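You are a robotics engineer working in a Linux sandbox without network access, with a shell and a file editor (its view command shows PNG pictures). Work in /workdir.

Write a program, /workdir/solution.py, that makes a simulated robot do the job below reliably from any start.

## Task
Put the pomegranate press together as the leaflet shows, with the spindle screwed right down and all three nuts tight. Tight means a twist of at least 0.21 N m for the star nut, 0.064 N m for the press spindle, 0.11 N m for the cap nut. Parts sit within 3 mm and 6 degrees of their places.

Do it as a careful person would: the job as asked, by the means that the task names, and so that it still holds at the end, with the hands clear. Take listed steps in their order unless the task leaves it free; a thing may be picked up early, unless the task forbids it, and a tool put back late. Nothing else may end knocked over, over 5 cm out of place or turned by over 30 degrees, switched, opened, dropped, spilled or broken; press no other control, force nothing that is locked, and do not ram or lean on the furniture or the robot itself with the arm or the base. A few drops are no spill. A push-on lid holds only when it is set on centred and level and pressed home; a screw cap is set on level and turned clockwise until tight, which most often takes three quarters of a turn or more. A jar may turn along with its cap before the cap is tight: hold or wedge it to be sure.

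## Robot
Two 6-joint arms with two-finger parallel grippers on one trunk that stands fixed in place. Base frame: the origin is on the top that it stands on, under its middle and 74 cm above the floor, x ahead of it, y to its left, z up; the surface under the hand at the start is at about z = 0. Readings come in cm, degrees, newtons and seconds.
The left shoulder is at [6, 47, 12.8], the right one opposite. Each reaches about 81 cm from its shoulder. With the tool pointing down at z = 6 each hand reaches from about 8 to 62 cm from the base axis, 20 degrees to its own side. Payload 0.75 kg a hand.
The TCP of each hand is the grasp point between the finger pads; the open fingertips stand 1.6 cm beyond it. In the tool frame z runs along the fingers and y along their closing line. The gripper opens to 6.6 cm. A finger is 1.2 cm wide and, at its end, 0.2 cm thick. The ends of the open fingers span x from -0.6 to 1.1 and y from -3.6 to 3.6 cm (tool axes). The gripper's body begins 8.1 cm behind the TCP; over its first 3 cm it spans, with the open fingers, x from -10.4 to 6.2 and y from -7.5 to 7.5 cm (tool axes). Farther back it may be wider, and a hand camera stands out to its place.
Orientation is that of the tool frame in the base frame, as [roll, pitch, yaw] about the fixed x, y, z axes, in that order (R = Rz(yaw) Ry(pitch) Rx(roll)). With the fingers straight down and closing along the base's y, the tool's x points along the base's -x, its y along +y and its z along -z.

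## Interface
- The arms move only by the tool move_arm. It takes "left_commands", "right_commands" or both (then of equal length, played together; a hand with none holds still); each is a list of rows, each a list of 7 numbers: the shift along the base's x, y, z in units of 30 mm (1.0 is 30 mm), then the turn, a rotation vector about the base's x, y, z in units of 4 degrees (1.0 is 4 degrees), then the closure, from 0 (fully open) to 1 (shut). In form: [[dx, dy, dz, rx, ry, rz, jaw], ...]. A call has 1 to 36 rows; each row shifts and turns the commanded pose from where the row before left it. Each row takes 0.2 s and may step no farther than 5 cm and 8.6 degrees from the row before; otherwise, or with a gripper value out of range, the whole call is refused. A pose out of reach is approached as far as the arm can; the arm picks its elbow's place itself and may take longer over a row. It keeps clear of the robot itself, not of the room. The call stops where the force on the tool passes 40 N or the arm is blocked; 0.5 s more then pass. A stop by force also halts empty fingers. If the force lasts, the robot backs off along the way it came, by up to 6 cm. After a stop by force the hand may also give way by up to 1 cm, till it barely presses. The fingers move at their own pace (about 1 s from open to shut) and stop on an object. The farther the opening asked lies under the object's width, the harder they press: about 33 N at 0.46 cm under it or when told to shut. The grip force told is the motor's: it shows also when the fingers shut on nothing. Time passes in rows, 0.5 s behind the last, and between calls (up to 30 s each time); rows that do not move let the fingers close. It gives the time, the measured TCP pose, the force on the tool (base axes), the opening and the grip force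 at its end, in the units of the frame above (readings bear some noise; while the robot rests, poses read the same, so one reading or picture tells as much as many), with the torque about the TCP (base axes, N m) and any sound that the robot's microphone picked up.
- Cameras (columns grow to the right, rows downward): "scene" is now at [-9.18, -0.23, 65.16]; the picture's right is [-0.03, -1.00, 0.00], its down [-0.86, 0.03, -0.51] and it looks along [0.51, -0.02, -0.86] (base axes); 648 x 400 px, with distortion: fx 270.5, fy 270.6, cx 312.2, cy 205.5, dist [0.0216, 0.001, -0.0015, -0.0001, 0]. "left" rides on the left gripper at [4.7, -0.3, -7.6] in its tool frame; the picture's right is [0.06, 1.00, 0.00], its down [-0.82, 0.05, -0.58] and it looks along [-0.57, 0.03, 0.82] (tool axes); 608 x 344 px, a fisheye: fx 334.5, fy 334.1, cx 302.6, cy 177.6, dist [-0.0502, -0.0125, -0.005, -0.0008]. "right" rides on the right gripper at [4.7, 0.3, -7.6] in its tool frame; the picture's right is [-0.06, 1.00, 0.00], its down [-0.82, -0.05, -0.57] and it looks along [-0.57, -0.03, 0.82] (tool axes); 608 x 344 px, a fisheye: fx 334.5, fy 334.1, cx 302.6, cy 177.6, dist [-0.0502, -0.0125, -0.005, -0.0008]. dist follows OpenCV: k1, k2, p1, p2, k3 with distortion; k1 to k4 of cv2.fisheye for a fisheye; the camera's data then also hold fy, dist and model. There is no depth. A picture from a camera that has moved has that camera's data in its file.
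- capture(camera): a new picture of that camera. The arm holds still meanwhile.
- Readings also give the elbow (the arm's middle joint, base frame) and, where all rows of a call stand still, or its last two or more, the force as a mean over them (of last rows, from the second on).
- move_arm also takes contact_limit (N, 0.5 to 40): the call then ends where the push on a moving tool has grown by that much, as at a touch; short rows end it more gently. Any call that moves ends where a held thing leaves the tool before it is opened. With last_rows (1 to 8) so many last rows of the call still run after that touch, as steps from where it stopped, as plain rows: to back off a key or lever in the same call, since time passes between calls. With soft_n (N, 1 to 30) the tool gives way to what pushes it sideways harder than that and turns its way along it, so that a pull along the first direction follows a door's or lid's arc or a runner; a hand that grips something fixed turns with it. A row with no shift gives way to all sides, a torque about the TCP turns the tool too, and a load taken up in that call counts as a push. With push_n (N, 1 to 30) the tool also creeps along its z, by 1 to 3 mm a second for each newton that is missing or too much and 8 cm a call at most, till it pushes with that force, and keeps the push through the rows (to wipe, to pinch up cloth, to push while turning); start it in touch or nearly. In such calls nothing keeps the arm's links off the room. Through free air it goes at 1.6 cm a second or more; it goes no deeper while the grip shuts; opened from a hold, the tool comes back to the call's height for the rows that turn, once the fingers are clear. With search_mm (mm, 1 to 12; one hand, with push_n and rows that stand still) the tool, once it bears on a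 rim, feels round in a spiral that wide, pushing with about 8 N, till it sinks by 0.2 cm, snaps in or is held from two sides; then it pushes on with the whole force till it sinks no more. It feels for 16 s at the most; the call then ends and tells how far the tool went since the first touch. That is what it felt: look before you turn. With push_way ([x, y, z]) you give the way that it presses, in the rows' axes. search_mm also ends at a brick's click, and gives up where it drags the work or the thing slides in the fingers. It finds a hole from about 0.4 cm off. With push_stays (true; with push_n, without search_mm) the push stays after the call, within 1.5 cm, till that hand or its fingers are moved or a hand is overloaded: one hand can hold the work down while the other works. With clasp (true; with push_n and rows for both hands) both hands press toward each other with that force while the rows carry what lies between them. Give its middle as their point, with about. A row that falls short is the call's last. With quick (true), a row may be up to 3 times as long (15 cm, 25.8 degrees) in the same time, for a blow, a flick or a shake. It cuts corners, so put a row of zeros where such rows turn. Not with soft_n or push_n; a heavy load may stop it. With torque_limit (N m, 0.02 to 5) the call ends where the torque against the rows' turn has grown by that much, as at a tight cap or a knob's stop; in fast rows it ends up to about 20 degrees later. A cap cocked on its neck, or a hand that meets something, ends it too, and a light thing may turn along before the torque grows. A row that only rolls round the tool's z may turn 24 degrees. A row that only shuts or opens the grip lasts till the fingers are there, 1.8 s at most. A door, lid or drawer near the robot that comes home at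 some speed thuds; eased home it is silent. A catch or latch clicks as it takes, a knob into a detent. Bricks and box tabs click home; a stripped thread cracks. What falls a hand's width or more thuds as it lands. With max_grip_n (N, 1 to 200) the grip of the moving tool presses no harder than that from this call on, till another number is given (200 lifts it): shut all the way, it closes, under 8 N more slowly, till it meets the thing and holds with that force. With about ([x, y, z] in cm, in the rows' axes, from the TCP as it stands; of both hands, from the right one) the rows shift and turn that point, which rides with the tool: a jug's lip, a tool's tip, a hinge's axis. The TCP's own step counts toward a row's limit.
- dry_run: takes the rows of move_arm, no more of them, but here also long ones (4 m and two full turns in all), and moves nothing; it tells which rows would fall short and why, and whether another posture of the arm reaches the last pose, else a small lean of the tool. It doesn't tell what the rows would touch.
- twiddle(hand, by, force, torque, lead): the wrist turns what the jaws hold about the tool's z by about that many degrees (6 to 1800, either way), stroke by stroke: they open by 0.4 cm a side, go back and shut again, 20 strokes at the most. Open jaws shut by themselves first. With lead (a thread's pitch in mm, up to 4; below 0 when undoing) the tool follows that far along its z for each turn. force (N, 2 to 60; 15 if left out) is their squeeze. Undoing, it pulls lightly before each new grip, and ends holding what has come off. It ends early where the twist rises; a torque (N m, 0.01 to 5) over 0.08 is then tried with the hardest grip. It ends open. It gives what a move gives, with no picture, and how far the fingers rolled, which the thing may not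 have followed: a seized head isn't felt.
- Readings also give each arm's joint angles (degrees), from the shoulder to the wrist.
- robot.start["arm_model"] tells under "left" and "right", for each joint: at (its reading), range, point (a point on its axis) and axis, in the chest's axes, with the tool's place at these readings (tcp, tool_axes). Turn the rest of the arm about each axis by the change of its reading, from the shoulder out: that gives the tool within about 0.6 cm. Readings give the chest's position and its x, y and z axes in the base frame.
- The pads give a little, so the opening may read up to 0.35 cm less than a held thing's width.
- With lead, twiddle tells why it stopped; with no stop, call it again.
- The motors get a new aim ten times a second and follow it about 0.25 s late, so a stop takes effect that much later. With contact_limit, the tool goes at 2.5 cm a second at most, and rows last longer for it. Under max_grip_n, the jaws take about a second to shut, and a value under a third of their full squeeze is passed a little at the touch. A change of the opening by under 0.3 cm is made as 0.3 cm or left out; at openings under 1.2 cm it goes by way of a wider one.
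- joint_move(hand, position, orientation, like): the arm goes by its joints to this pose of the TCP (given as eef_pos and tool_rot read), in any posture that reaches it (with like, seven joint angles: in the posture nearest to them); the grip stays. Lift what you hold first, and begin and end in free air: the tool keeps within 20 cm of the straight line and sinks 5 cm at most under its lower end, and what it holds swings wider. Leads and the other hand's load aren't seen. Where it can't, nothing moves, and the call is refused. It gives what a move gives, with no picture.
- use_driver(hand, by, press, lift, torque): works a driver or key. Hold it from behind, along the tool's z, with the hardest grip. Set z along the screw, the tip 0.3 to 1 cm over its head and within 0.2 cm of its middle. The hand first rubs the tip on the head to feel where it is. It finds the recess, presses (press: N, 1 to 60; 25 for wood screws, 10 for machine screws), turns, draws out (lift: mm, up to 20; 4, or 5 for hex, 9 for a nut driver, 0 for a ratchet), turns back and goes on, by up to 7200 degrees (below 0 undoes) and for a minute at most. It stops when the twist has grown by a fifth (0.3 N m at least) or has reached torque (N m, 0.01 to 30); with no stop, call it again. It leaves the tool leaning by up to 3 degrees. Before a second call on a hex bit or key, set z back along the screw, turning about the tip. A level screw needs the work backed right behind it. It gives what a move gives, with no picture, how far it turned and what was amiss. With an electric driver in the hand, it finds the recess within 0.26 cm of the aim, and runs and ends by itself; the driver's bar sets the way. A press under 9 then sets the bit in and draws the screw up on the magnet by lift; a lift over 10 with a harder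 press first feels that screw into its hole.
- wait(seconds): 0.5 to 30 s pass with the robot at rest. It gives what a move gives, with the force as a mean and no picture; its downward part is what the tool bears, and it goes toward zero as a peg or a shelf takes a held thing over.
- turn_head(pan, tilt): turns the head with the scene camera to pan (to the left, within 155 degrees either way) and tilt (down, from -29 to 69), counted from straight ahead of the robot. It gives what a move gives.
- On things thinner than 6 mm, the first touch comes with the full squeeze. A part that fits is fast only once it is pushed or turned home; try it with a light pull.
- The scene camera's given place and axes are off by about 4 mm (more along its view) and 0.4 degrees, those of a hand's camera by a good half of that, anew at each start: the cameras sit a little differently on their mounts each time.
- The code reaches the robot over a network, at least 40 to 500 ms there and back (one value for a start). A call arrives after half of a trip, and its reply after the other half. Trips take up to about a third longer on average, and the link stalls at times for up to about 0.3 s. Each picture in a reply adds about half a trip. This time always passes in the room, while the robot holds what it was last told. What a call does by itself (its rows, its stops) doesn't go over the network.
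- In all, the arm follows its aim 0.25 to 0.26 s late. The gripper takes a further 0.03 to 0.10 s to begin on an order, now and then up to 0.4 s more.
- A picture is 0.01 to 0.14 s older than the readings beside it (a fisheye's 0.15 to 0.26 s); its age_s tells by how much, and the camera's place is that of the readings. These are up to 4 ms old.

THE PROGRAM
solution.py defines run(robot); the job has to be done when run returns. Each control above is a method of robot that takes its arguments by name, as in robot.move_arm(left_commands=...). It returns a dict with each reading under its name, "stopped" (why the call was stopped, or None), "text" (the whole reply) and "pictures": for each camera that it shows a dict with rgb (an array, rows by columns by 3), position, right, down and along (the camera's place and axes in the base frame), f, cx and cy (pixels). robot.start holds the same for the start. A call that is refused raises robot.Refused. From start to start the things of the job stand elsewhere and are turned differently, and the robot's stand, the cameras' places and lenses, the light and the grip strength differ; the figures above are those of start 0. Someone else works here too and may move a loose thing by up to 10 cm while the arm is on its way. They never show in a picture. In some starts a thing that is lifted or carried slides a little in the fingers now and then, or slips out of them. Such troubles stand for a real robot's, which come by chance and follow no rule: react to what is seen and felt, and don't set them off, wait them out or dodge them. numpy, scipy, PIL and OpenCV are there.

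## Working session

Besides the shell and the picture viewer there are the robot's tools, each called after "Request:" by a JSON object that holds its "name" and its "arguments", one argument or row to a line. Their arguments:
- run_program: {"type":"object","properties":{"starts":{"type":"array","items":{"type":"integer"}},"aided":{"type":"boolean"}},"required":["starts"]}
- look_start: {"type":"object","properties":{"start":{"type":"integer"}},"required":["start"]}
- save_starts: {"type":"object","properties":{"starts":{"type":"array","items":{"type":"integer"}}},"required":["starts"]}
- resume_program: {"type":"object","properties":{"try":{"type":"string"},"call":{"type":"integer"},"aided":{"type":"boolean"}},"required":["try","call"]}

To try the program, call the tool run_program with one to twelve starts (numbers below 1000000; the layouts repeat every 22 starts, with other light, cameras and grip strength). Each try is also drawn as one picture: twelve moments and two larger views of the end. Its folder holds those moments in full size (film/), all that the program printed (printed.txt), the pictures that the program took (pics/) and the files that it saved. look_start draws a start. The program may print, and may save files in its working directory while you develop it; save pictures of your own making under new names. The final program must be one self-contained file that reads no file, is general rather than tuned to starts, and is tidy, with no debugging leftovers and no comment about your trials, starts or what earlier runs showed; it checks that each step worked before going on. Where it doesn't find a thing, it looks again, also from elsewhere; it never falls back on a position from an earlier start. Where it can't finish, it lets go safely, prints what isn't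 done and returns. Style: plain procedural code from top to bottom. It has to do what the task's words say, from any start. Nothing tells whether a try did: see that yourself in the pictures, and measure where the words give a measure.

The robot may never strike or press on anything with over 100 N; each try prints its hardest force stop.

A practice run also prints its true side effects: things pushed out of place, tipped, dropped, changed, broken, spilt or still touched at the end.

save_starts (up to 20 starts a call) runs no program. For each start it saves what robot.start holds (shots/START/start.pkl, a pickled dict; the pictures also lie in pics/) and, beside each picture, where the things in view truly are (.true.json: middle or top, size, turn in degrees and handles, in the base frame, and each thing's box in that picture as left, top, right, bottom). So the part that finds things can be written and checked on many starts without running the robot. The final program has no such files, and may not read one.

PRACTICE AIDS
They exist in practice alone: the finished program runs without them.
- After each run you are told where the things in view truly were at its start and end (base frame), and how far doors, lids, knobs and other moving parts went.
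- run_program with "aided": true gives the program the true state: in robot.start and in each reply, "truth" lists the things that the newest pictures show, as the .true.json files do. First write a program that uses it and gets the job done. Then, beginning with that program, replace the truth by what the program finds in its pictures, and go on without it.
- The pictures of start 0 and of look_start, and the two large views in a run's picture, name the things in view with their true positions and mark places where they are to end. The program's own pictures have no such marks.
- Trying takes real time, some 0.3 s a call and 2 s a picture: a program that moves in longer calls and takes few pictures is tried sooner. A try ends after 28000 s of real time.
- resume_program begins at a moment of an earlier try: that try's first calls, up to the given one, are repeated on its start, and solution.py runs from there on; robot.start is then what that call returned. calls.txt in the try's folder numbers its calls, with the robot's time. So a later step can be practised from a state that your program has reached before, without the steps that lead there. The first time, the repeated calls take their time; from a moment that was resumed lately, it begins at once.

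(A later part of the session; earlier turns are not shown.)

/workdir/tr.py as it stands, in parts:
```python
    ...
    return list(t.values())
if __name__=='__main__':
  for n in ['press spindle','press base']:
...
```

```bash
cd /workdir; ls -R runs/004_start0 | head -40; cat runs/004_start0/calls.txt; grep -v -E "^(chest|left_|head|right_elbow|right_fin)" runs/004_start0/printed.txt | cut -c1-600
```

```text
runs/004_start0:
calls.txt
film
film.png
pics
printed.txt
solution.py

runs/004_start0/film:
00_0s.png
01_0s.png
02_5s.png
03_5s.png
04_5s.png
05_5s.png
06_12s.png
07_12s.png
08_12s.png
09_12s.png
10_13s.png
11_13s.png

runs/004_start0/pics:
000_left.json
000_left.png
000_right.json
000_right.png
000_scene.json
000_scene.png
007_right.json
007_right.png
013_right.json
013_right.png
1 0.9 s move_arm
2 1.7 s move_arm
3 2.5 s move_arm
4 3.5 s move_arm
5 5.1 s wait
6 5.2 s capture
7 8.0 s move_arm
8 8.1 s dry_run
9 9.4 s turn_head
10 12.4 s joint_move
11 12.5 s capture
/workdir/runs/004_start0 ['.link', 'solution.py', 'printed.txt', 'pics'] 2 ['Refused', 'start']
dict_keys(['stopped', 'text', 'time', 'left_eef_pos', 'left_tool_rot', 'left_force', 'left_ft_torque', 'left_finger_gap', 'left_finger_force', 'left_joint angles', 'left_elbow', 'right_eef_pos', 'right_tool_rot', 'right_force', 'right_ft_torque', 'right_finger_gap', 'right_finger_force', 'right_joint angles', 'right_elbow', 'chest position', 'chest axes', 'head pan, tilt', 'truth', 'pictures', 'arm_model'])
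[{'name': 'press base', 'centre': [27.1, -10.0, 9.5], 'size': [18.0, 17.2, 19.0], 'yaw': -90.0, 'tilt': 0, 'foot_top_z': [0.0, 19.0]}, {'name': 'juice cup', 'centre': [42.8, -11.2, 2.0], 'size': [4.8, 4.8, 4.0], 'yaw': 121.0, 'tilt': 0, 'foot_top_z': [0.0, 4.0]}, {'name': 'seed catcher', 'centre': [11.7, -17.1, 1.0], 'size': [5.4, 5.4, 2.0], 'yaw': 45.0, 'tilt': 0, 'foot_top_z': [0.0, 2.0]}, {'name': 'juice pan', 'centre': [37.4, 13.6, 0.8], 'size': [16.4, 12.5, 1.6], 'yaw': 110.0, 'tilt': 0, 'foot_top_z': [0.0, 1.6]}, {'name': 'drain disc', 'centre': [12.8, -6.9, 0.6], 'size': [5.5, 5.5, 1.2]
--- 0.55 None [] ['stopped', 'text', 'time', 'left_eef_pos', 'left_tool_rot', 'left_force', 'left_mean force', 'left_ft_torque', 'left_finger_gap', 'left_finger_force', 'left_joint angles', 'left_elbow', 'right_eef_pos', 'right_tool_rot', 'right_force', 'right_mean force', 'right_ft_torque', 'right_finger_gap', 'right_finger_force', 'right_joint angles', 'right_elbow', "right joints allow a turn about the tool's z of", 'chest position', 'chest axes', 'head pan, tilt', 'truth', 'pictures']
time: 0.9
right_eef_pos: [32.27, -35.79, 30.22]
right_tool_rot: [-179.8, -0.5, -179.9]
right_force: [1.7, 0.9, 2.4]
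right_mean force: [1.85, 0.51, 2.21]
right_ft_torque: [-0.07, 0.15, 0.0]
right_joint angles: [23.1, -12.1, 0.0, 89.0, 0.0, 103.6, 22.9]
right joints allow a turn about the tool's z of: [150.0, -190.0]
--- 0.46 None [] ['stopped', 'text', 'time', 'left_eef_pos', 'left_tool_rot', 'left_force', 'left_mean force', 'left_ft_torque', 'left_finger_gap', 'left_finger_force', 'left_joint angles', 'left_elbow', 'right_eef_pos', 'right_tool_rot', 'right_force', 'right_mean force', 'right_ft_torque', 'right_finger_gap', 'right_finger_force', 'right_joint angles', 'right_elbow', "right joints allow a turn about the tool's z of", 'chest position', 'chest axes', 'head pan, tilt', 'truth', 'pictures']
time: 1.7
right_eef_pos: [32.27, -35.79, 30.21]
right_tool_rot: [-179.8, -0.5, -179.9]
right_force: [1.1, 0.9, 2.3]
right_mean force: [2.38, 0.82, 2.59]
right_ft_torque: [-0.08, 0.16, 0.0]
right_joint angles: [23.1, -12.1, 0.0, 89.0, 0.0, 103.6, 22.9]
right joints allow a turn about the tool's z of: [150.0, -190.0]
--- 0.46 None [] ['stopped', 'text', 'time', 'left_eef_pos', 'left_tool_rot', 'left_force', 'left_ft_torque', 'left_finger_gap', 'left_finger_force', 'left_joint angles', 'left_elbow', 'right_eef_pos', 'right_tool_rot', 'right_force', 'right_ft_torque', 'right_finger_gap', 'right_finger_force', 'right_joint angles', 'right_elbow', "right joints allow a turn about the tool's z of", 'chest position', 'chest axes', 'head pan, tilt', 'truth', 'pictures']
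time: 2.5
right_eef_pos: [34.78, -35.92, 30.24]
right_tool_rot: [-179.9, -0.3, -179.9]
right_force: [-4.3, -1.3, -3.5]
right_ft_torque: [-0.01, 0.02, -0.05]
right_joint angles: [21.1, -8.0, 0.0, 84.7, 0.0, 103.6, 20.9]
right joints allow a turn about the tool's z of: [150.0, -190.0]
--- 0.52 None [] ['stopped', 'text', 'time', 'left_eef_pos', 'left_tool_rot', 'left_force', 'left_ft_torque', 'left_finger_gap', 'left_finger_force', 'left_joint angles', 'left_elbow', 'right_eef_pos', 'right_tool_rot', 'right_force', 'right_ft_torque', 'right_finger_gap', 'right_finger_force', 'right_joint angles', 'right_elbow', "right joints allow a turn about the tool's z of", 'chest position', 'chest axes', 'head pan, tilt', 'truth', 'pictures']
time: 3.5
right_eef_pos: [32.61, -35.8, 30.0]
right_tool_rot: [-179.7, -0.8, -179.8]
right_force: [5.0, 2.3, 3.3]
right_ft_torque: [-0.02, -0.04, -0.02]
right_joint angles: [22.8, -11.4, 0.0, 88.7, 0.0, 103.6, 22.6]
right joints allow a turn about the tool's z of: [150.0, -190.0]
--- 0.8 None [] ['stopped', 'text', 'time', 'left_eef_pos', 'left_tool_rot', 'left_force', 'left_mean force', 'left_ft_torque', 'left_finger_gap', 'left_finger_force', 'left_joint angles', 'left_elbow', 'right_eef_pos', 'right_tool_rot', 'right_force', 'right_mean force', 'right_ft_torque', 'right_finger_gap', 'right_finger_force', 'right_joint angles', 'right_elbow', 'chest position', 'chest axes', 'head pan, tilt', 'truth', 'pictures']
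time: 5.1
right_eef_pos: [32.56, -35.81, 30.0]
right_tool_rot: [-179.6, -0.9, -179.8]
right_force: [3.7, 0.8, 1.0]
right_mean force: [3.36, 0.81, 0.9]
right_ft_torque: [0.06, -0.15, 0.01]
right_joint angles: [22.9, -11.4, 0.0, 88.7, 0.0, 103.7, 22.6]
--- 1.38 None ['right'] ['stopped', 'text', 'taken', 'truth', 'pictures']
taken
[{'name': 'press base', 'centre': [27.1, -10.0, 9.5], 'size': [18.0, 17.2, 19.0], 'yaw': -90.0, 'tilt': 0, 'foot_top_z': [0.0, 19.0]}, {'name': 'juice cup', 'centre': [42.8, -11.2, 2.0], 'size': [4.8, 4.8, 4.0], 'yaw': 121.0, 'tilt': 0, 'foot_top_z': [0.0, 4.0]}, {'name': 'seed catcher', 'centre': [11.7, -17.1, 1.0], 'size': [5.4, 5.4, 2.0], 'yaw': 45.0, 'tilt': 0, 'foot_top_z': [0.0, 2.0]}, {'name': 'juice pan', 'centre': [37.4, 13.6, 0.8], 'size': [16.4, 12.5, 1.6], 'yaw': 110.0, 'tilt': 0, 'foot_top_z': [0.0, 1.6]}, {'name': 'drain disc', 'centre': [12.8, -6.9, 0.6], 'size': [5.5, 5.5, 1.2]
--- 1.52 None [] ['stopped', 'text', 'time', 'left_eef_pos', 'left_tool_rot', 'left_force', 'left_ft_torque', 'left_finger_gap', 'left_finger_force', 'left_joint angles', 'left_elbow', 'right_eef_pos', 'right_tool_rot', 'right_force', 'right_ft_torque', 'right_finger_gap', 'right_finger_force', 'right_joint angles', 'right_elbow', "left joints allow a turn about the tool's z of", 'chest position', 'chest axes', 'head pan, tilt', 'truth', 'pictures']
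time: 8.0
right_eef_pos: [32.52, -35.8, 30.01]
right_tool_rot: [-179.6, -1.0, -179.8]
right_force: [3.0, 1.2, 1.1]
right_ft_torque: [0.06, -0.13, 0.04]
right_joint angles: [22.9, -11.4, 0.0, 88.8, 0.0, 103.7, 22.6]
left joints allow a turn about the tool's z of: [200.0, -150.0]
--- 0.14 None [] ['stopped', 'text', 'right hand would fall short', 'truth', 'pictures']
right hand would fall short: row 1, 2 (row 1: joint 5 at its end (1 is at the shoulder); short by 1.3 cm and 0.0 degrees; no clear posture reaches the last pose from here)
--- 0.65 None [] ['stopped', 'text', 'time', 'left_eef_pos', 'left_tool_rot', 'left_force', 'left_ft_torque', 'left_finger_gap', 'left_finger_force', 'left_joint angles', 'left_elbow', 'right_eef_pos', 'right_tool_rot', 'right_force', 'right_ft_torque', 'right_finger_gap', 'right_finger_force', 'right_joint angles', 'right_elbow', 'chest position', 'chest axes', 'head pan, tilt', 'truth', 'pictures']
time: 9.4
right_eef_pos: [32.51, -35.8, 30.01]
right_tool_rot: [-179.6, -1.0, -179.8]
right_force: [1.8, 0.4, 0.0]
right_ft_torque: [0.02, -0.13, -0.03]
right_joint angles: [22.9, -11.5, 0.0, 88.8, 0.0, 103.8, 22.6]
--- 1.64 None [] ['stopped', 'text', 'time', 'left_eef_pos', 'left_tool_rot', 'left_force', 'left_ft_torque', 'left_finger_gap', 'left_finger_force', 'left_joint angles', 'left_elbow', 'right_eef_pos', 'right_tool_rot', 'right_force', 'right_ft_torque', 'right_finger_gap', 'right_finger_force', 'right_joint angles', 'right_elbow', 'chest position', 'chest axes', 'head pan, tilt', 'truth', 'pictures']
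time: 12.4
right_eef_pos: [34.82, -30.17, 29.58]
right_tool_rot: [179.4, 0.7, -0.3]
right_force: [-4.0, -3.3, -2.8]
right_ft_torque: [-0.03, 0.19, -0.01]
right_joint angles: [30.4, -3.0, 0.0, 80.4, -0.2, 103.4, -149.5]
--- 1.34 None ['right'] ['stopped', 'text', 'taken', 'truth', 'pictures']
taken
```

```bash
cd /workdir; mkdir -p src; cat > src/x_cam.py <<'E'
import numpy as np, cv2, pickle
def rays(p,uv):
    uv=np.asarray(uv,float).reshape(-1,1,2)
    K=np.array([[p['f'],0,p['cx']],[0,p.get('fy',p['f']),p['cy']],[0,0,1]])
    D=np.asarray(p['dist'],float)
    n=(cv2.fisheye.undistortPoints(uv,K,D) if p['model']=='fisheye' else cv2.undistortPoints(uv,K,D)).reshape(-1,2)
    R=np.array([p['right'],p['down'],p['along']]).T
    d=np.c_[n,np.ones(len(n))]@R.T
    return d/np.linalg.norm(d,axis=1)[:,None]
def onplane(p,uv,z=0):
    d=rays(p,uv); o=np.array(p['position'])
    return o+d*((z-o[2])/d[:,2])[:,None]
E
python3 - <<'E'
import sys; sys.path.insert(0,'src')
from x_cam import *
def load(s): return pickle.load(open(f'shots/{s}/start.pkl','rb'))
p=load(6)['pictures']['scene']
print(onplane(p,np.array([[363,217],[577,209],[701,121],[600,128],[250,139]])/1.5))
for z in (20,25,30): print(onplane(p,np.array([[335,38],[587,30]])/1.5,z))
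for s in range(0,44,1):
    try: d=load(s)
    except: continue
    p=d['pictures']; m=d['arm_model']
    print(s,p['scene']['position'],p['scene']['f'],p['left']['f'],p['right']['f'],p['left']['cx'],p['left']['cy'],p['left']['rgb'].shape,p['scene']['rgb'].shape,m['right']['point'][1],d['chest position'],d['left_eef_pos'],d['right_eef_pos'])
E
```

```text
[[ 50.40559493  17.03454778   0.        ]
 [ 49.65712419 -26.77272027   0.        ]
 [ 74.68220709 -61.00752883   0.        ]
 [ 74.12390747 -36.92013747   0.        ]
 [ 75.41622009  43.98822733   0.        ]]
[[ 77.3787444   19.38600792  20.        ]
 [ 76.96219997 -29.35548574  20.        ]]
[[ 67.74769082  17.18249671  25.        ]
 [ 67.37741881 -26.14447866  25.        ]]
[[ 58.11663723  14.9789855   30.        ]
 [ 57.79263766 -22.93347158  30.        ]]
0 [-9.18 -0.23 65.16] 270.5 334.5 334.5 302.6 177.6 (344, 608, 3) (400, 648, 3) [6.0, -47.0, 0.0] [-0.0, 0.0, 12.78] [29.03, -0.15, 22.31] [32.27, -35.78, 30.23]
1 [-9.46 -0.61 64.89] 320.0 334.5 334.5 302.6 177.6 (344, 608, 3) (400, 648, 3) [6.0, -47.0, 0.0] [0.01, -0.01, 12.8] [29.01, 0.08, 22.38] [25.16, -37.44, 30.73]
2 [-10.66  -3.58  64.75] 263.2 334.5 334.5 302.6 177.6 (344, 608, 3) (400, 648, 3) [6.0, -47.0, 0.0] [0.01, 0.02, 12.81] [39.57, 47.09, 20.48] [27.64, -31.43, 31.03]
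3 [-9.37 -2.57 65.47] 316.9 334.5 334.5 302.6 177.6 (344, 608, 3) (400, 648, 3) [6.0, -47.0, 0.0] [-0.01, 0.0, 12.79] [39.54, 46.95, 20.42] [31.64, -27.38, 30.85]
4 [-10.17  -3.02  64.89] 311.4 334.5 334.5 302.6 177.6 (344, 608, 3) (400, 648, 3) [6.0, -47.0, 0.0] [0.01, 0.01, 12.81] [39.55, 47.08, 20.44] [26.85, -32.17, 35.22]
5 [-10.77  -3.5   64.64] 271.5 334.5 334.5 302.6 177.6 (344, 608, 3) (400, 648, 3) [6.0, -47.0, 0.0] [0.01, -0.01, 12.8] [39.57, 47.08, 20.4] [28.34, -41.56, 32.81]
6 [-9.32 -0.45 65.01] 279.4 334.5 334.5 302.6 177.6 (344, 608, 3) (400, 648, 3) [6.0, -47.0, 0.0] [-0.0, -0.0, 12.79] [39.59, 47.0, 20.51] [32.79, -37.84, 32.33]
7 [-9.6  -2.99 65.39] 253.8 334.5 334.5 302.6 177.6 (344, 608, 3) (400, 648, 3) [6.0, -47.0, 0.0] [-0.01, -0.0, 12.8] [29.07, 0.15, 22.28] [27.05, -31.93, 34.36]
8 [-8.34 -0.12 66.14] 255.6 334.5 334.5 302.6 177.6 (344, 608, 3) (400, 648, 3) [6.0, -47.0, 0.0] [-0.0, -0.0, 12.84] [29.07, -0.3, 22.25] [33.31, -31.24, 28.94]
9 [-8.99 -2.18 65.73] 256.0 334.5 334.5 302.6 177.6 (344, 608, 3) (400, 648, 3) [6.0, -47.0, 0.0] [0.01, -0.02, 12.8] [39.6, 46.95, 25.05] [31.37, -37.76, 25.52]
10 [-10.14  -2.65  64.75] 242.8 334.5 334.5 302.6 177.6 (344, 608, 3) (400, 648, 3) [6.0, -47.0, 0.0] [0.01, -0.01, 12.79] [28.98, 1.21, 22.37] [31.32, -33.71, 33.15]
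11 [-8.64 -1.87 66.06] 311.0 334.5 334.5 302.6 177.6 (344, 608, 3) (400, 648, 3) [6.0, -47.0, 0.0] [-0.0, 0.0, 12.79] [39.65, 46.97, 27.42] [32.3, -26.61, 27.81]
12 [-9.78 -2.04 64.87] 257.7 334.5 334.5 302.6 177.6 (344, 608, 3) (400, 648, 3) [6.0, -47.0, 0.0] [0.0, 0.01, 12.79] [28.99, 1.04, 22.47] [28.32, -30.79, 34.89]
13 [-8.42 -0.54 66.07] 261.5 334.5 334.5 302.6 177.6 (344, 608, 3) (400, 648, 3) [6.0, -47.0, 0.0] [0.0, -0.01, 12.8] [35.09, 5.08, 22.3] [34.97, -30.46, 27.79]
14 [-9.14 -3.48 66.2 ] 310.4 334.5 334.5 302.6 177.6 (344, 608, 3) (400, 648, 3) [6.0, -47.0, 0.0] [0.0, 0.0, 12.8] [39.48, 47.0, 20.46] [25.92, -32.88, 33.75]
15 [-9.41 -1.03 64.98] 317.0 334.5 334.5 302.6 177.6 (344, 608, 3) (400, 648, 3) [6.0, -47.0, 0.0] [-0.0, 0.01, 12.8] [28.91, 2.82, 25.7] [39.7, -30.53, 22.66]
16 [-10.29  -2.14  64.46] 242.9 334.5 334.5 302.6 177.6 (344, 608, 3) (400, 648, 3) [6.0, -47.0, 0.0] [0.02, 0.0, 12.8] [28.96, 2.36, 22.28] [28.64, -30.52, 29.89]
17 [-8.78 -2.23 66.  ] 282.4 334.5 334.5 302.6 177.6 (344, 608, 3) (400, 648, 3) [6.0, -47.0, 0.0] [-0.0, -0.02, 12.8] [39.6, 46.98, 24.89] [36.56, -39.89, 25.46]
18 [-9.13 -1.33 65.34] 320.3 334.5 334.5 302.6 177.6 (344, 608, 3) (400, 648, 3) [6.0, -47.0, 0.0] [-0.02, -0.0, 12.78] [34.52, 8.04, 22.54] [30.36, -28.83, 30.36]
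19 [-9.37 -1.29 65.08] 334.0 334.5 334.5 302.6 177.6 (344, 608, 3) (400, 648, 3) [6.0, -47.0, 0.0] [0.01, -0.01, 12.81] [35.14, 4.63, 22.36] [28.51, -21.11, 29.41]
20 [-10.31  -2.65  64.62] 240.0 334.5 334.5 302.6 177.6 (344, 608, 3) (400, 648, 3) [6.0, -47.0, 0.0] [-0.01, 0.0, 12.8] [29.0, 0.15, 22.4] [31.07, -27.91, 30.57]
21 [-9.24 -1.4  65.23] 265.6 334.5 334.5 302.6 177.6 (344, 608, 3) (400, 648, 3) [6.0, -47.0, 0.0] [-0.02, -0.0, 12.82] [39.55, 47.06, 20.45] [32.84, -35.1, 31.2]
22 [-8.79 -2.37 66.05] 288.2 334.5 334.5 302.6 177.6 (344, 608, 3) (400, 648, 3) [6.0, -47.0, 0.0] [-0.01, 0.0, 12.81] [39.55, 47.06, 20.5] [29.37, -29.82, 34.22]
23 [-9.73  0.57 64.64] 280.7 334.5 334.5 302.6 177.6 (344, 608, 3) (400, 648, 3) [6.0, -47.0, 0.0] [0.01, -0.02, 12.81] [39.54, 46.98, 20.44] [31.57, -38.76, 31.07]
24 [-10.91  -4.37  65.03] 306.5 334.5 334.5 302.6 177.6 (344, 608, 3) (400, 648, 3) [6.0, -47.0, 0.0] [0.01, -0.0, 12.8] [39.68, 47.05, 27.36] [38.53, -43.91, 27.81]
25 [-9.14 -2.26 65.58] 298.3 334.5 334.5 302.6 177.6 (344, 608, 3) (400, 648, 3) [6.0, -47.0, 0.0] [-0.01, 0.01, 12.81] [29.02, 0.5, 22.26] [36.36, -34.58, 29.48]
26 [-9.04 -3.11 66.1 ] 251.1 334.5 334.5 302.6 177.6 (344, 608, 3) (400, 648, 3) [6.0, -47.0, 0.0] [-0.01, -0.0, 12.81] [39.6, 47.06, 25.78] [41.37, -41.16, 26.24]
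27 [-9.16 -1.15 65.27] 302.9 334.5 334.5 302.6 177.6 (344, 608, 3) (400, 648, 3) [6.0, -47.0, 0.0] [-0.03, -0.01, 12.8] [39.64, 47.04, 26.14] [34.27, -41.68, 26.68]
28 [-9.05 -1.29 65.42] 283.7 334.5 334.5 302.6 177.6 (344, 608, 3) (400, 648, 3) [6.0, -47.0, 0.0] [0.02, 0.01, 12.81] [39.6, 46.98, 20.5] [33.0, -45.05, 33.31]
29 [-9.850e+00  5.000e-02  6.452e+01] 253.8 334.5 334.5 302.6 177.6 (344, 608, 3) (400, 648, 3) [6.0, -47.0, 0.0] [0.01, -0.01, 12.8] [39.6, 46.93, 25.2] [41.67, -43.23, 25.73]
30 [-9.16 -1.19 65.28] 306.9 334.5 334.5 302.6 177.6 (344, 608, 3) (400, 648, 3) [6.0, -47.0, 0.0] [-0.0, 0.01, 12.81] [29.0, 1.33, 22.29] [34.05, -28.9, 28.05]
31 [-9.1  -1.07 65.31] 241.6 334.5 334.5 302.6 177.6 (344, 608, 3) (400, 648, 3) [6.0, -47.0, 0.0] [0.02, -0.02, 12.8] [39.55, 46.95, 20.45] [27.64, -31.45, 35.45]
32 [-9.660e+00 -1.000e-02  6.468e+01] 291.9 334.5 334.5 302.6 177.6 (344, 608, 3) (400, 648, 3) [6.0, -47.0, 0.0] [0.01, -0.01, 12.81] [28.75, 3.87, 26.04] [31.64, -27.42, 28.93]
33 [-9.21 -3.1  65.9 ] 256.2 334.5 334.5 302.6 177.6 (344, 608, 3) (400, 648, 3) [6.0, -47.0, 0.0] [-0.01, -0.0, 12.79] [35.11, 4.52, 22.26] [34.45, -37.01, 26.95]
34 [-9.81 -1.68 64.75] 301.2 334.5 334.5 302.6 177.6 (344, 608, 3) (400, 648, 3) [6.0, -47.0, 0.0] [-0.02, -0.01, 12.8] [39.68, 46.96, 28.57] [39.73, -43.02, 29.0]
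35 [-9.47 -2.27 65.24] 272.1 334.5 334.5 302.6 177.6 (344, 608, 3) (400, 648, 3) [6.0, -47.0, 0.0] [0.02, 0.01, 12.8] [39.64, 46.99, 29.03] [31.16, -33.04, 29.53]
36 [-9.68 -2.68 65.2 ] 303.9 334.5 334.5 302.6 177.6 (344, 608, 3) (400, 648, 3) [6.0, -47.0, 0.0] [0.0, 0.01, 12.8] [39.51, 46.97, 20.46] [33.38, -39.59, 32.85]
37 [-8.61 -0.56 65.83] 324.7 334.5 334.5 302.6 177.6 (344, 608, 3) (400, 648, 3) [6.0, -47.0, 0.0] [0.0, 0.01, 12.8] [29.01, 1.1, 22.42] [31.63, -27.43, 33.76]
38 [-9.28 -2.11 65.39] 277.7 334.5 334.5 302.6 177.6 (344, 608, 3) (400, 648, 3) [6.0, -47.0, 0.0] [-0.01, 0.0, 12.8] [35.29, 3.77, 22.24] [29.16, -30.06, 33.34]
39 [-9.36 -1.31 65.09] 314.0 334.5 334.5 302.6 177.6 (344, 608, 3) (400, 648, 3) [6.0, -47.0, 0.0] [0.03, -0.0, 12.8] [39.58, 46.99, 20.49] [26.68, -32.29, 35.38]
```

```bash
cd /workdir; cat > src/x_kin.py <<'E'
import numpy as np
from scipy.spatial.transform import Rotation as Rot
UP,FO,HA,OFF=30.594,30.0,19.97,np.radians(11.25)
def Rx(a): return Rot.from_rotvec([a,0,0]).as_matrix()
def Ry(a): return Rot.from_rotvec([0,a,0]).as_matrix()
def Rz(a): return Rot.from_rotvec([0,0,a]).as_matrix()
SH={'left':np.array([6,47,12.8]),'right':np.array([6,-47,12.8])}
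SG={'left':np.array([-1,1,1,-1,1,-1]),'right':np.ones(6)}
def fk(h,q7):
    q=np.radians(np.delete(np.asarray(q7,float),2) if len(q7)==7 else q7)*SG[h]
    R=Rz(q[0]); e=SH[h]+R@Ry(q[1]+OFF)@[0,0,UP]
    R=R@Ry(q[1]+q[2]); w=e+R@[0,0,FO]
    R=R@Rz(q[3])@Ry(q[4])@Rz(q[5])
    return w+R@[0,0,HA],R
def ik(h,p,R):
    w=p-R@[0,0,HA]-SH[h]
    q0=np.arctan2(w[1],w[0]); r=np.hypot(w[0],w[1]); d=np.hypot(r,w[2])
    c=(d*d-UP*UP-FO*FO)/(2*UP*FO)
    if abs(c)>1: return None
    b=np.arccos(c); a=np.arctan2(r,w[2])-np.arctan2(FO*np.sin(b),UP+FO*np.cos(b))
    M=(Rz(q0)@Ry(a+b)).T@R
    q4=np.arccos(np.clip(M[2,2],-1,1)); q3=np.arctan2(M[1,2],M[0,2]); q5=np.arctan2(M[2,1],-M[2,0])
    return np.degrees([q0,a-OFF,b+OFF,q3,q4,q5])*SG[h]
def rpy(a): return Rot.from_euler('xyz',a,degrees=True).as_matrix()
DOWN=np.diag([-1.,1,-1])
E
python3 - <<'E'
import sys; sys.path.insert(0,'src')
from x_kin import *
import pickle
for s in range(3):
    d=pickle.load(open(f'shots/{s}/start.pkl','rb'))
    for h in ('left','right'):
        p,R=fk(h,d['arm_model'][h]['at'])
        print(p-d[h+'_eef_pos'],np.degrees(Rot.from_matrix(R@rpy(d[h+'_tool_rot']).T).as_rotvec()), ik(h,np.array(d[h+'_eef_pos']),rpy(d[h+'_tool_rot']))-np.delete(d['arm_model'][h]['at'],2))
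for z in (1,5,10,15,20,22,24,26,28,30,32,35):
    ok=[r for r in np.arange(5,70,0.5) if (q:=ik('right',np.array([6+r,-47,z]),DOWN)) is not None and q[4]<125.5 and -104<q[1]<70 and 2<q[2]<178]
    print(z,min(ok),max(ok))
E
```

```text
[ 0.00267136 -0.01888442 -0.00418668] [-0.02574816  0.01986212 -0.09443899] [ 0.00407999 -0.14440698  0.27256164 -0.03082328 -0.11377147  0.08527562]
[-0.00125823 -0.01522562 -0.00366639] [-0.00304156  0.05478603 -0.03400072] [ 0.04013311 -0.0185682   0.01073521 -0.01918341 -0.04375429  0.00176481]
[ 0.01427466 -0.02420091  0.00433856] [-0.03537259  0.01666684 -0.05343191] [ 0.01363581 -0.19276944  0.37851756 -0.03249864 -0.16135294  0.05391011]
[-0.00151957  0.00396926  0.01359274] [ 4.37590692e-02  5.16761220e-02 -9.11224437e-06] [ 0.04643865 -0.02447785  0.04508731 -0.06451    -0.04741926  0.02872784]
[ 0.01471883 -0.01748852  0.00646936] [ 0.03818926  0.06007642 -0.02356351] [-0.05255875 -0.06535551  0.08587018  0.0382307  -0.08051856 -0.03240546]
[-0.01065421 -0.01917095  0.01738028] [0.00334508 0.00475825 0.06505392] [ 0.02350759  0.02694028  0.00939477 -0.00478749 -0.03810253  0.08739803]
1 5.0 60.0
5 5.0 59.0
10 5.0 58.0
15 5.0 56.0
20 5.0 54.0
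22 5.0 53.0
24 5.0 51.5
26 5.0 50.5
28 5.0 49.0
30 5.0 47.5
32 5.0 45.5
35 6.5 42.0
```

```bash
cd /workdir; cat > src/x_bot.py <<'E'
import numpy as np, pickle, time
from x_kin import *
class Bot:
    def __init__(s,robot):
        s.r=robot; s.last=robot.start; s.cmd={}; s.jaw={'left':0,'right':0}; s.log=[]; s.shots=[]
        for h in ('left','right'): s.cmd[h]=s.pose(h)
        s.mount={}
    def pose(s,h): return np.array(s.last[h+'_eef_pos'],float),rpy(s.last[h+'_tool_rot'])
    def note(s,r,tag):
        s.last=r; s.log.append((tag,{h:(c[0].copy(),c[1].copy()) for h,c in s.cmd.items()},{k:v for k,v in r.items() if k not in('pictures','text')}))
        if r['stopped']: print('STOPPED',tag,r['stopped'])
        return r
    def go(s,h,p,R=None,jaw=None,step=3.0,astep=7.0,pad=0,**kw):
        p0,R0=s.cmd[h]; p=np.array(p,float); R=R0 if R is None else R
        if jaw is not None: s.jaw[h]=jaw
        rv=np.degrees(Rot.from_matrix(R@R0.T).as_rotvec())
        n=max(1,int(np.ceil(max(np.linalg.norm(p-p0)/step,np.linalg.norm(rv)/astep))))
        rows=[[*((p-p0)/n/3),*(rv/n/4),s.jaw[h]]]*n+[[0]*6+[s.jaw[h]]]*pad
        s.cmd[h]=(p,R)
        for i in range(0,len(rows),36):
            r=s.note(s.r.move_arm(**{h+'_commands':[list(map(float,x)) for x in rows[i:i+36]]},**kw),'go')
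            if r['stopped']: break
        return r
    def shot(s,cam,tag=''):
        r=s.r.capture(camera=cam); p=r['pictures'][cam]
        s.shots.append(dict(tag=tag,cam=cam,pic=p,truth=r.get('truth'),state={k:v for k,v in s.last.items() if k not in('pictures','text','truth')}))
        return p
    def save(s): pickle.dump(dict(log=s.log,shots=s.shots),open('data.pkl','wb'))
CAMP={'left':np.array([4.7,-.3,-7.6]),'right':np.array([4.7,.3,-7.6])}
def toolR(az,lean=0,roll=0):
    "tool down, camera looking toward azimuth az; lean swings the fingers toward az"
    return Rz(np.radians(az))@Ry(-np.radians(lean))@DOWN@Rz(np.radians(roll))
def look(h,P,d,R,up=0):
    a=np.radians(34.8-up); c=np.array(P)-d*(R@[-np.sin(a),0,np.cos(a)])
    return c-R@CAMP[h]
E
cat > solution.py <<'E'
import sys; sys.path.insert(0,'/workdir/src')
from x_bot import *
def run(robot):
    b=Bot(robot)
    b.go('right',[30,-35,33]); b.go('left',[30,35,33])
    b.shot('scene','all')
    def L(u,v): return np.array([50+18*v,17-43.8*u,25*v])
    R=toolR(0,25)
    for h,us in (('left',(.1,.3)),('right',(.5,.7,.9))):
        for u in us:
            for v in (.72,.45,.18):
                p=look(h,L(u,v),17,R,up=12)
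                q=ik(h,p,R)
                if q is None: print('skip',u,v); continue
                b.go(h,p+[-4,0,4],R); b.go(h,p,R); b.shot(h,f'leaf{u}_{v}'); 
            b.go(h,p+[-2,0,20],R)
        b.go(h,[30,35 if h=='left' else -35,33],toolR(0))
    b.go('right',[30,-15,30],toolR(0)); b.go('left',[30,20,32],toolR(-90,55))
    for az in (0,45,90,135,180):
        b.go('right',[25,-14,27],toolR(az)); b.shot('left',f'grip{az}')
    b.go('right',[25,-14,27],toolR(180),jaw=1,pad=5);b.shot('left','shut'); b.shot('right','shut')
    b.go('right',[25,-14,27],toolR(90),jaw=1,pad=5);b.shot('left','shut'); b.shot('right','shut')
    b.save()
E
```

```text
(no output)
```

Request:
{"name": "run_program", "arguments": {
  "starts": [6],
  "aided": true
}}

```text
start 6: the program ran to its end; ended at 75 s after 55 calls; force stops 0; side effects: none; picture: runs/005_start6/film.png
truly, at the start (base frame, cm): press base middle [32.1, -20.0, 9.5], turned -90.0 degrees; juice cup middle [24.4, -37.0, 2.0], turned 60.0 degrees; seed catcher middle [64.5, -45.2, 1.0], turned -70.0 degrees; juice pan middle [35.7, 12.5, 0.8], turned 73.0 degrees; drain disc middle [16.8, 0.9, 0.6], turned -154.0 degrees; press basket middle [30.1, -4.4, 2.8], turned -16.0 degrees; press plunger middle [40.6, -4.4, 2.9], turned -18.0 degrees; spacer tube middle [46.5, -34.5, 5.3], turned -90.0 degrees; spacer tube middle [46.5, -39.5, 5.3], turned -90.0 degrees; crossbar middle [14.4, -22.6, 0.9], turned 97.0 degrees; washer middle [46.5, -50.3, 1.7], turned -90.0 degrees; washer middle [46.5, -54.9, 1.7], turned -90.0 degrees; hand grip middle [37.2, -50.9, 0.6], turned 94.0 degrees; star nut middle [39.1, -36.0, 0.9], turned 102.0 degrees; star nut middle [32.8, -44.2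, 0.9], turned 109.0 degrees; press spindle middle [54.9, -39.5, 1.3], turned -81.0 degrees
truly, at the end (base frame, cm): press base middle [32.1, -20.0, 9.5], turned -90.0 degrees; juice cup middle [24.4, -37.0, 2.0], turned 60.0 degrees; juice pan middle [35.7, 12.5, 0.8], turned 73.0 degrees; drain disc middle [16.8, 0.9, 0.6], turned -154.0 degrees; press basket middle [30.1, -4.4, 2.8], turned -16.0 degrees; press plunger middle [40.6, -4.4, 2.9], turned -18.0 degrees; spacer tube middle [46.5, -34.5, 5.3], turned -90.0 degrees; spacer tube middle [46.5, -39.5, 5.3], turned -90.0 degrees; crossbar middle [14.4, -22.6, 0.9], turned 97.0 degrees; hand grip middle [37.2, -50.9, 0.6], turned 94.0 degrees; star nut middle [39.1, -36.0, 0.9], turned 102.0 degrees; star nut middle [32.8, -44.2, 0.9], turned 109.0 degrees; press spindle middle [54.9, -39.5, 1.3], turned -81.0 degrees; cap nut middle [29.0, -51.4, 0.9], turned 99.0 degrees; glazed scallop middle [27.4, 29.8, 1.4], turned -130.0 degrees; sauce pot lid middle [36.9, 32.0, 1.4], turned -90.0 degrees
skip 0.1 0.72
skip 0.3 0.72
skip 0.3 0.45
skip 0.5 0.72
skip 0.5 0.45
skip 0.7 0.72
```

```bash
cd /workdir; cat > mt.py <<'E'
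import pickle,cv2,numpy as np,sys
def mont(ims,cols,out,sc=1):
    ims=[cv2.resize(i,None,fx=sc,fy=sc,interpolation=cv2.INTER_CUBIC) if sc!=1 else i for i in ims]
    H=max(i.shape[0] for i in ims); W=max(i.shape[1] for i in ims)
    ims=[cv2.copyMakeBorder(i,0,H-i.shape[0],0,W-i.shape[1],0) for i in ims]
    while len(ims)%cols: ims.append(ims[0]*0)
    cv2.imwrite(out,np.vstack([np.hstack(ims[i:i+cols]) for i in range(0,len(ims),cols)]))
def lab(im,t):
    im=np.ascontiguousarray(im); cv2.putText(im,str(t),(4,14),0,0.45,(0,255,255),1); return im
def gam(im,g=0.7): return (255*(im/255.)**g).astype(np.uint8)
if __name__=='__main__':
    d=pickle.load(open(sys.argv[1]+'/data.pkl','rb'))['shots']
    sel=eval(sys.argv[2]); cols=int(sys.argv[3]); sc=float(sys.argv[4]); flip=len(sys.argv)>5 and 'f' in sys.argv[5]; g=0.6 if len(sys.argv)>5 and 'g' in sys.argv[5] else 1
    mont([lab(gam(d[i]['pic']['rgb'][::-1,::-1,::-1] if flip else d[i]['pic']['rgb'][:,:,::-1],g),f"{i} {d[i]['tag']}") for i in sel if i<len(d)],cols,'v/o.png',sc)
    print(len(d))
E
python3 mt.py runs/005_start6 'range(1,10)' 3 1.1 f
```

```text
19
```

View /workdir/v/o.png

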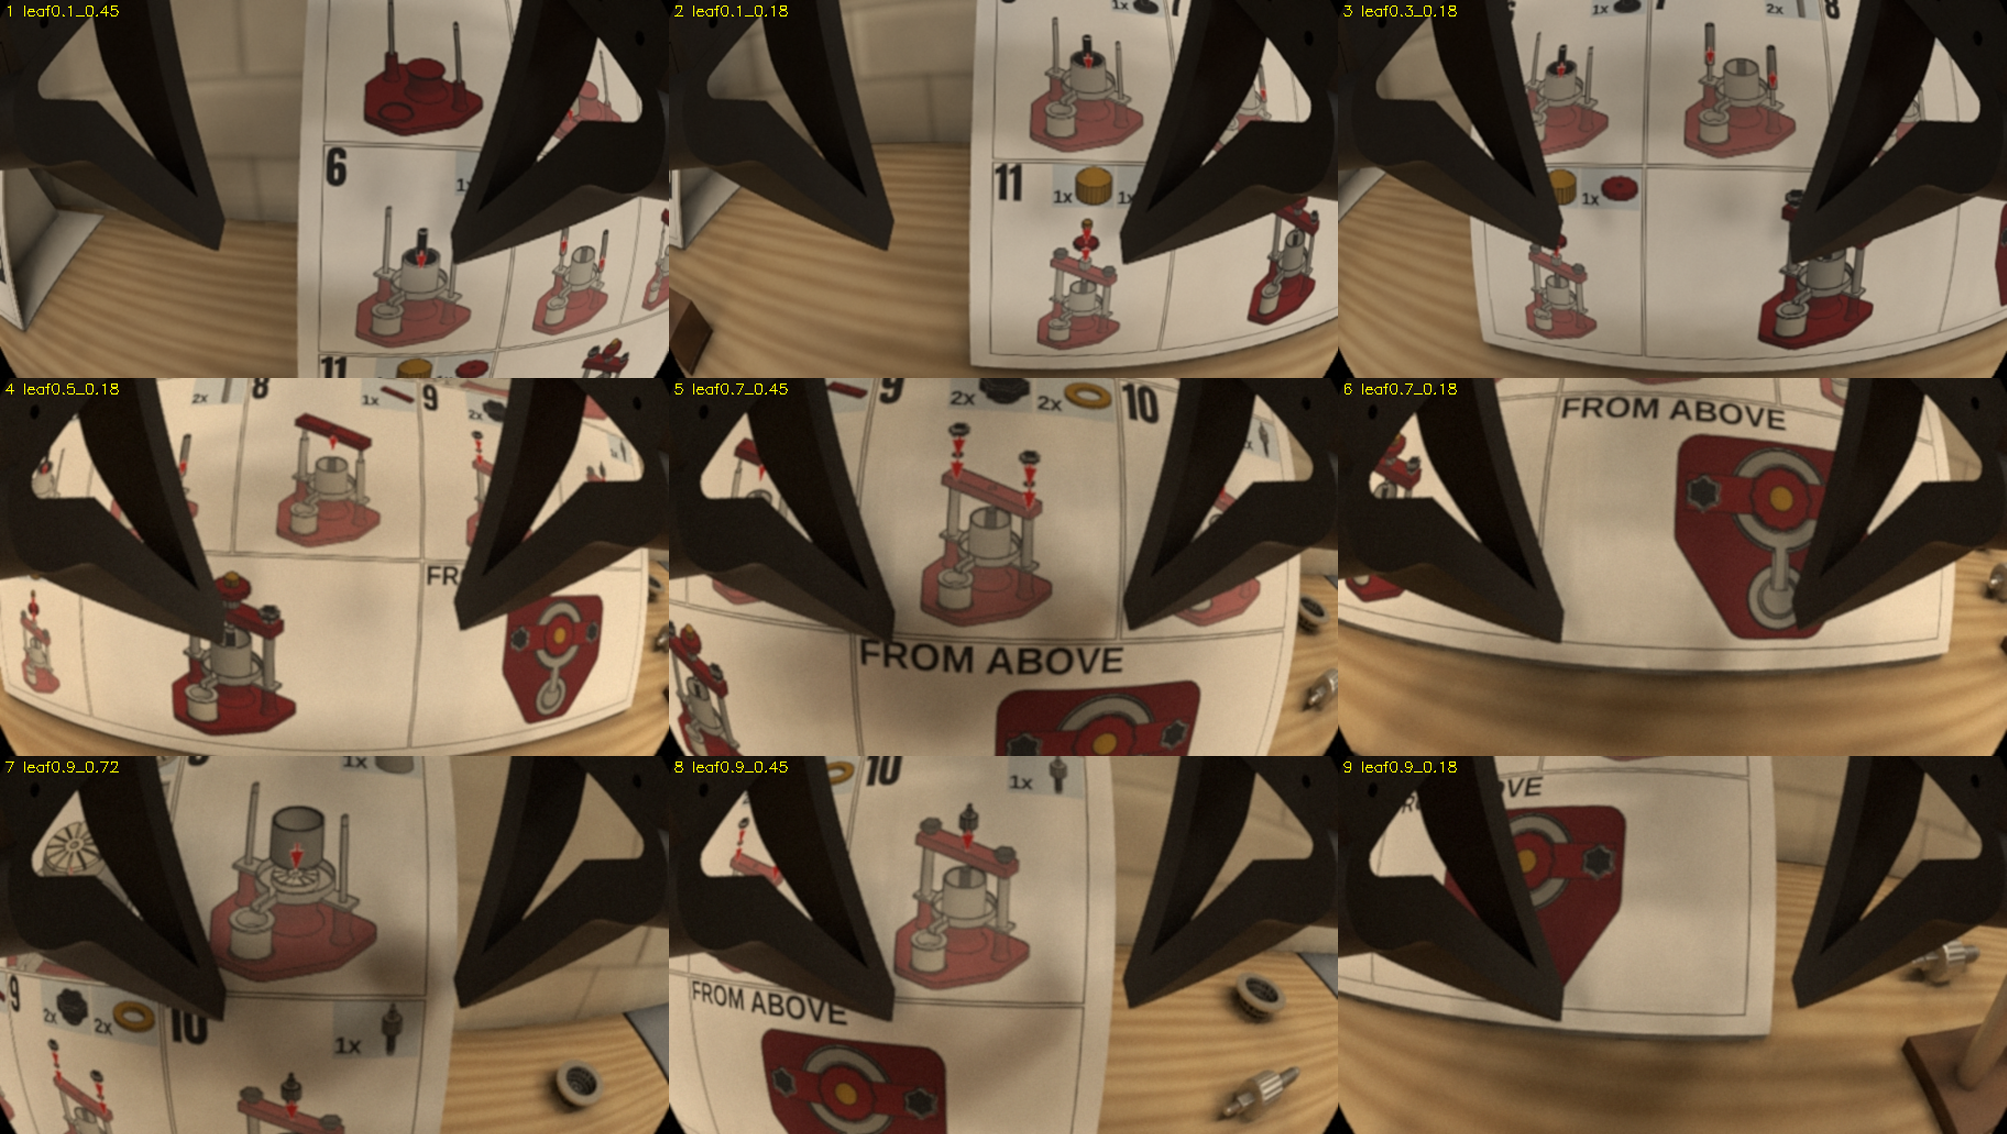

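```bash
cd /workdir; python3 mt.py runs/005_start6 'range(10,19)' 3 1.0 fg
```

```text
19
```

View /workdir/v/o.png

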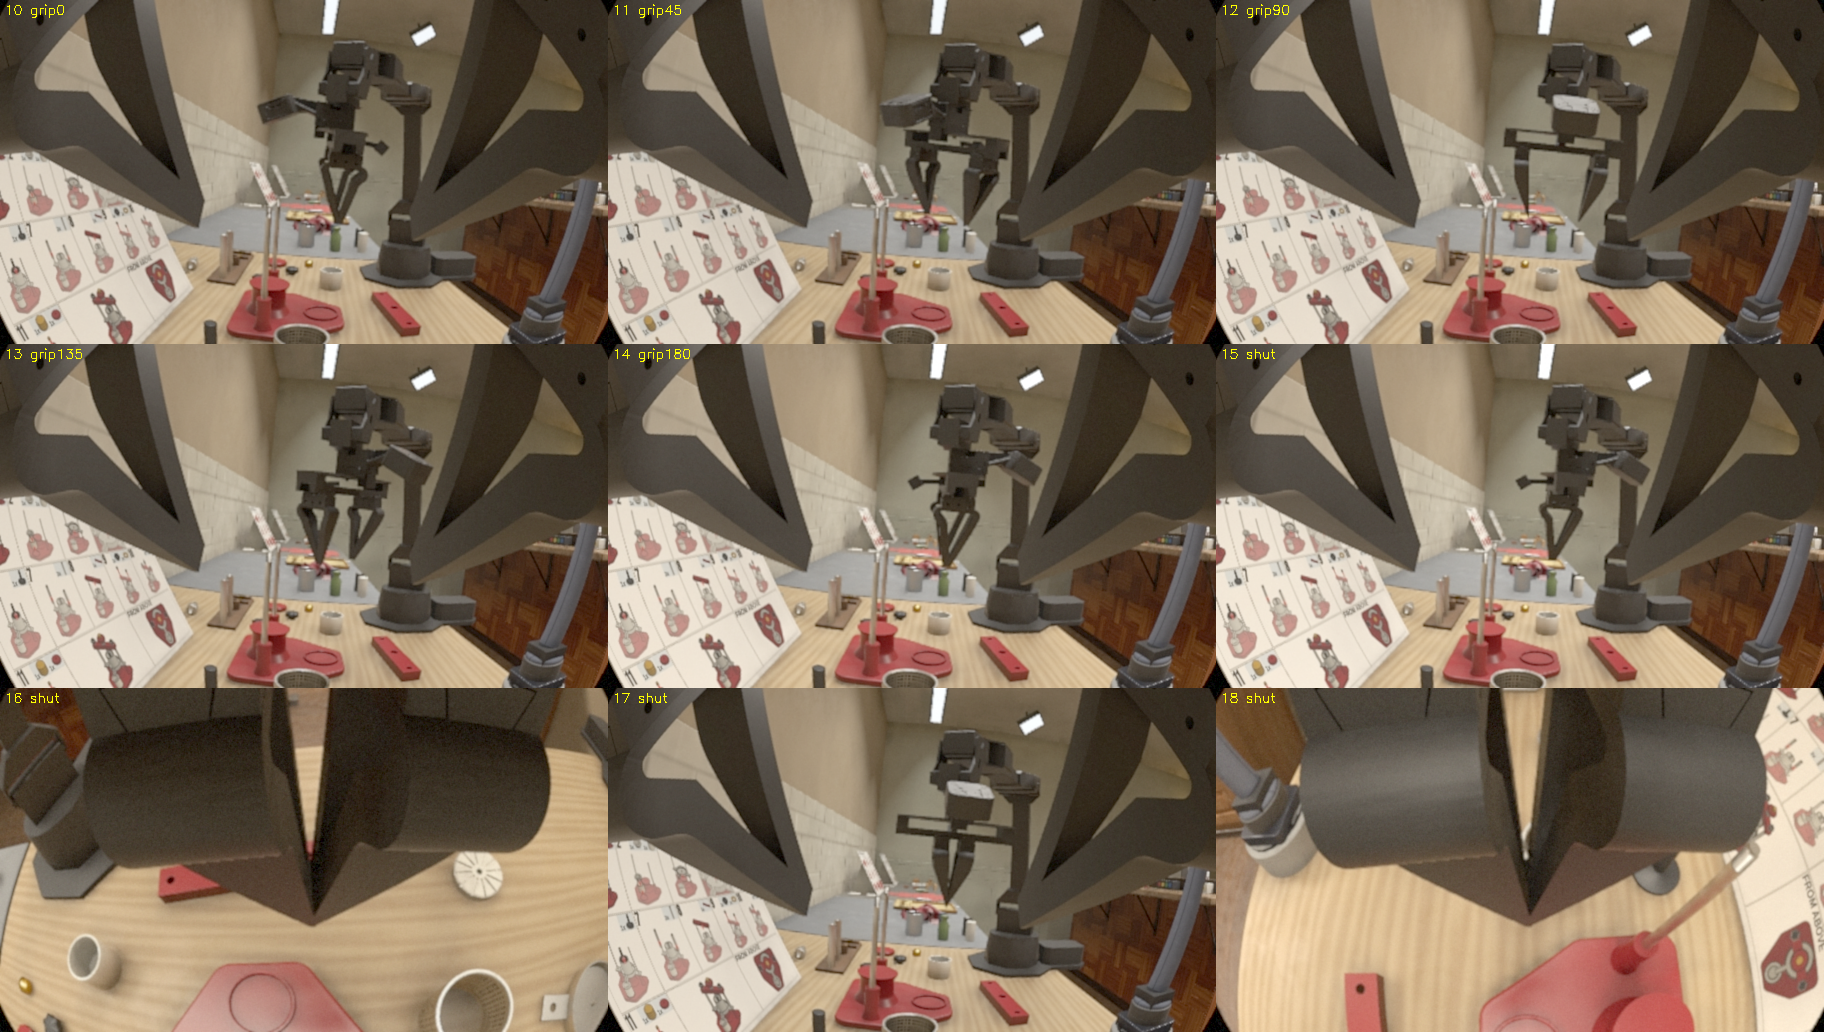

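```bash
cd /workdir; cat >> src/x_bot.py <<'E'
def boxpts(x,y,z,st=1.0):
    g=[np.linspace(a,b,max(2,int(np.ceil((b-a)/st))+1)) for a,b in (x,y,z)]
    return np.array(np.meshgrid(*g)).reshape(3,-1).T
def handpts(gap=6.6):
    P=[boxpts((-3,3),(-7.5,7.5),(-11.5,-8.1)),boxpts((-10.4,-3),(-2.3,2.3),(-15,-9.5)),boxpts((3,6.3),(-1.3,1.3),(-9.5,-6.5)),boxpts((-3,3),(-3,3),(-23,-11))]
    for z in np.arange(1.6,-8.2,-.8):
        t=(1.6-z)/9.7
        for s in (-1,1): P.append(boxpts((-.6-2*t,.7+3*t),sorted((s*gap/2,s*(gap/2+.3+2.7*t))),(z,z)))
    return np.vstack(P)
HP=handpts()
def obstacles(truth):
    ob=[]
    for o in truth:
        c=np.array(o['centre']); top=o['foot_top_z'][1]; a=np.radians(o['yaw']); u=np.array([np.cos(a),np.sin(a),0]); v=np.array([-u[1],u[0],0])
        if o['name']=='press base':
            m=c+v*4.3
            ob+=[(m+u*7,1.3,19),(m-u*7,1.3,19),(m,3,6),(c,11,1.5)]
        elif o['name'] in('crossbar','juice pan'): ob+=[(c+u*k,2 if k else 5,top) for k in(-7,-4,0,4,7)]
        else: ob.append((c,max(o['size'][:2])/2 if o['tilt']<45 else 4,top))
    return ob
def clearance(p,R,ob):
    P=HP@R.T+p; m=P[:,2].min()
    m=min(m,np.where(P[:,1]<20,np.where(P[:,1]>-32,-.81*(P[:,0]-50)+.58*P[:,2],75-P[:,0]),99).min())
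    for c,r,top in ob:
        m=min(m,np.maximum(np.hypot(*(P[:,:2]-c[:2]).T)-r,P[:,2]-top).min())
    return m
def reach(h,p,R):
    q=ik(h,p,R)
    return q is not None and q[4]<124 and q[4]>8 and -100<q[1]<68 and 4<q[2]<170 and abs(q[5])<170 and abs(q[3])<100
def jgo(b,h,p,R):
    q0=ik(h,*b.cmd[h]); q1=ik(h,p,R)
    n=int(np.ceil(max(np.abs(q1-q0).max()/6.5,1)))
    while True:
        ps=[b.cmd[h]]+[fk(h,q0+(q1-q0)*k/n) for k in range(1,n+1)]
        rows=[[*((B[0]-A[0])/3),*(np.degrees(Rot.from_matrix(B[1]@A[1].T).as_rotvec())/4),b.jaw[h]] for A,B in zip(ps,ps[1:])]
        a=np.array(rows)
        if np.linalg.norm(a[:,:3],axis=1).max()<1.4 and np.linalg.norm(a[:,3:6],axis=1).max()<2.1: break
        n+=1
    b.cmd[h]=ps[-1]
    for i in range(0,len(rows),36): r=b.note(b.r.move_arm(**{h+'_commands':[list(map(float,x)) for x in rows[i:i+36]]}),'jgo')
    return r
def pathclear(h,A,B,ob):
    q0=ik(h,*A); q1=ik(h,*B)
    return min(clearance(*fk(h,q0+(q1-q0)*t),ob) for t in np.linspace(0,1,25))
def safego(b,h,p,R,ob,m=1.2):
    A=b.cmd[h]
    if pathclear(h,A,(p,R),ob)>m: jgo(b,h,p,R); return True
    for z in (4,8,12,16,20,26):
        A2=(A[0]+[0,0,z],A[1]); B2=(p+[0,0,z],R)
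        if ik(h,*A2) is None: A2=A
        if ik(h,*B2) is None: continue
        if min(pathclear(h,A,A2,ob),pathclear(h,A2,B2,ob),pathclear(h,B2,(p,R),ob))>m:
            jgo(b,h,*A2); jgo(b,h,*B2); jgo(b,h,p,R); return True
    return False
E
cat > solution.py <<'E'
import sys; sys.path.insert(0,'/workdir/src')
from x_bot import *
def run(robot):
    b=Bot(robot); T=robot.start['truth']
    T=T+[dict(name='cap nut',centre=[31,-44.5,.9],size=[2.2,2.2,1.8],yaw=0,tilt=0,foot_top_z=[0,1.8])]
    ob=obstacles(T)+[(np.array([0,0,0]),7,70),(np.array([6,-47,0]),13,20),(np.array([6,47,0]),13,20),(np.array([38,45,0]),10,9)]
    b.go('left',[29,0,28]); b.go('left',[30,35,30])
    for h in ('left','right'):
      for o in T:
        c=np.array(o['centre'],float)
        if (c[1]>0)!=(h=='left'): continue
        az0=np.degrees(np.arctan2(*(c-SH[h])[[1,0]]))
        big=max(o['size'])
        if o['name']=='press base':
            views=[(c+[4,0,-5],az,lean,d) for az,lean,d in ((0,0,27),(60,10,24),(100,0,28),(-60,20,24),(0,30,24),(170,0,28))]+[(c+[4.3,s*7,8.5],az,lean,13) for s in (-1,1) for az,lean in((20,0),(50,40))]+[(c+[-4,0,-8],az,0,17) for az in (0,30)]
        else:
            d=max(11+o['size'][2]*.4,big*1.15) if o['tilt']<45 else 12
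            views=[(c,az0+az,lean,d) for az,lean in ((-70,0),(0,0),(0,-30),(0,25),(70,0),(130,10))]
        for P,az,lean,d in views:
            R=toolR(az,lean)
            for dd in (0,1,2,3,5):
                p=look(h,P,d+dd,R,up=6)
                if reach(h,p,R) and clearance(p,R,ob)>1.8: break
            else: print('skip',o['name'],az,lean); continue
            if safego(b,h,p,R,ob): b.shot(h,o['name'])
            else: print('nopath',o['name'],az,lean)
      safego(b,h,np.array([30,35 if h=='left' else -35,30]),toolR(0),ob)
    b.save()
E
```

```text
(no output)
```

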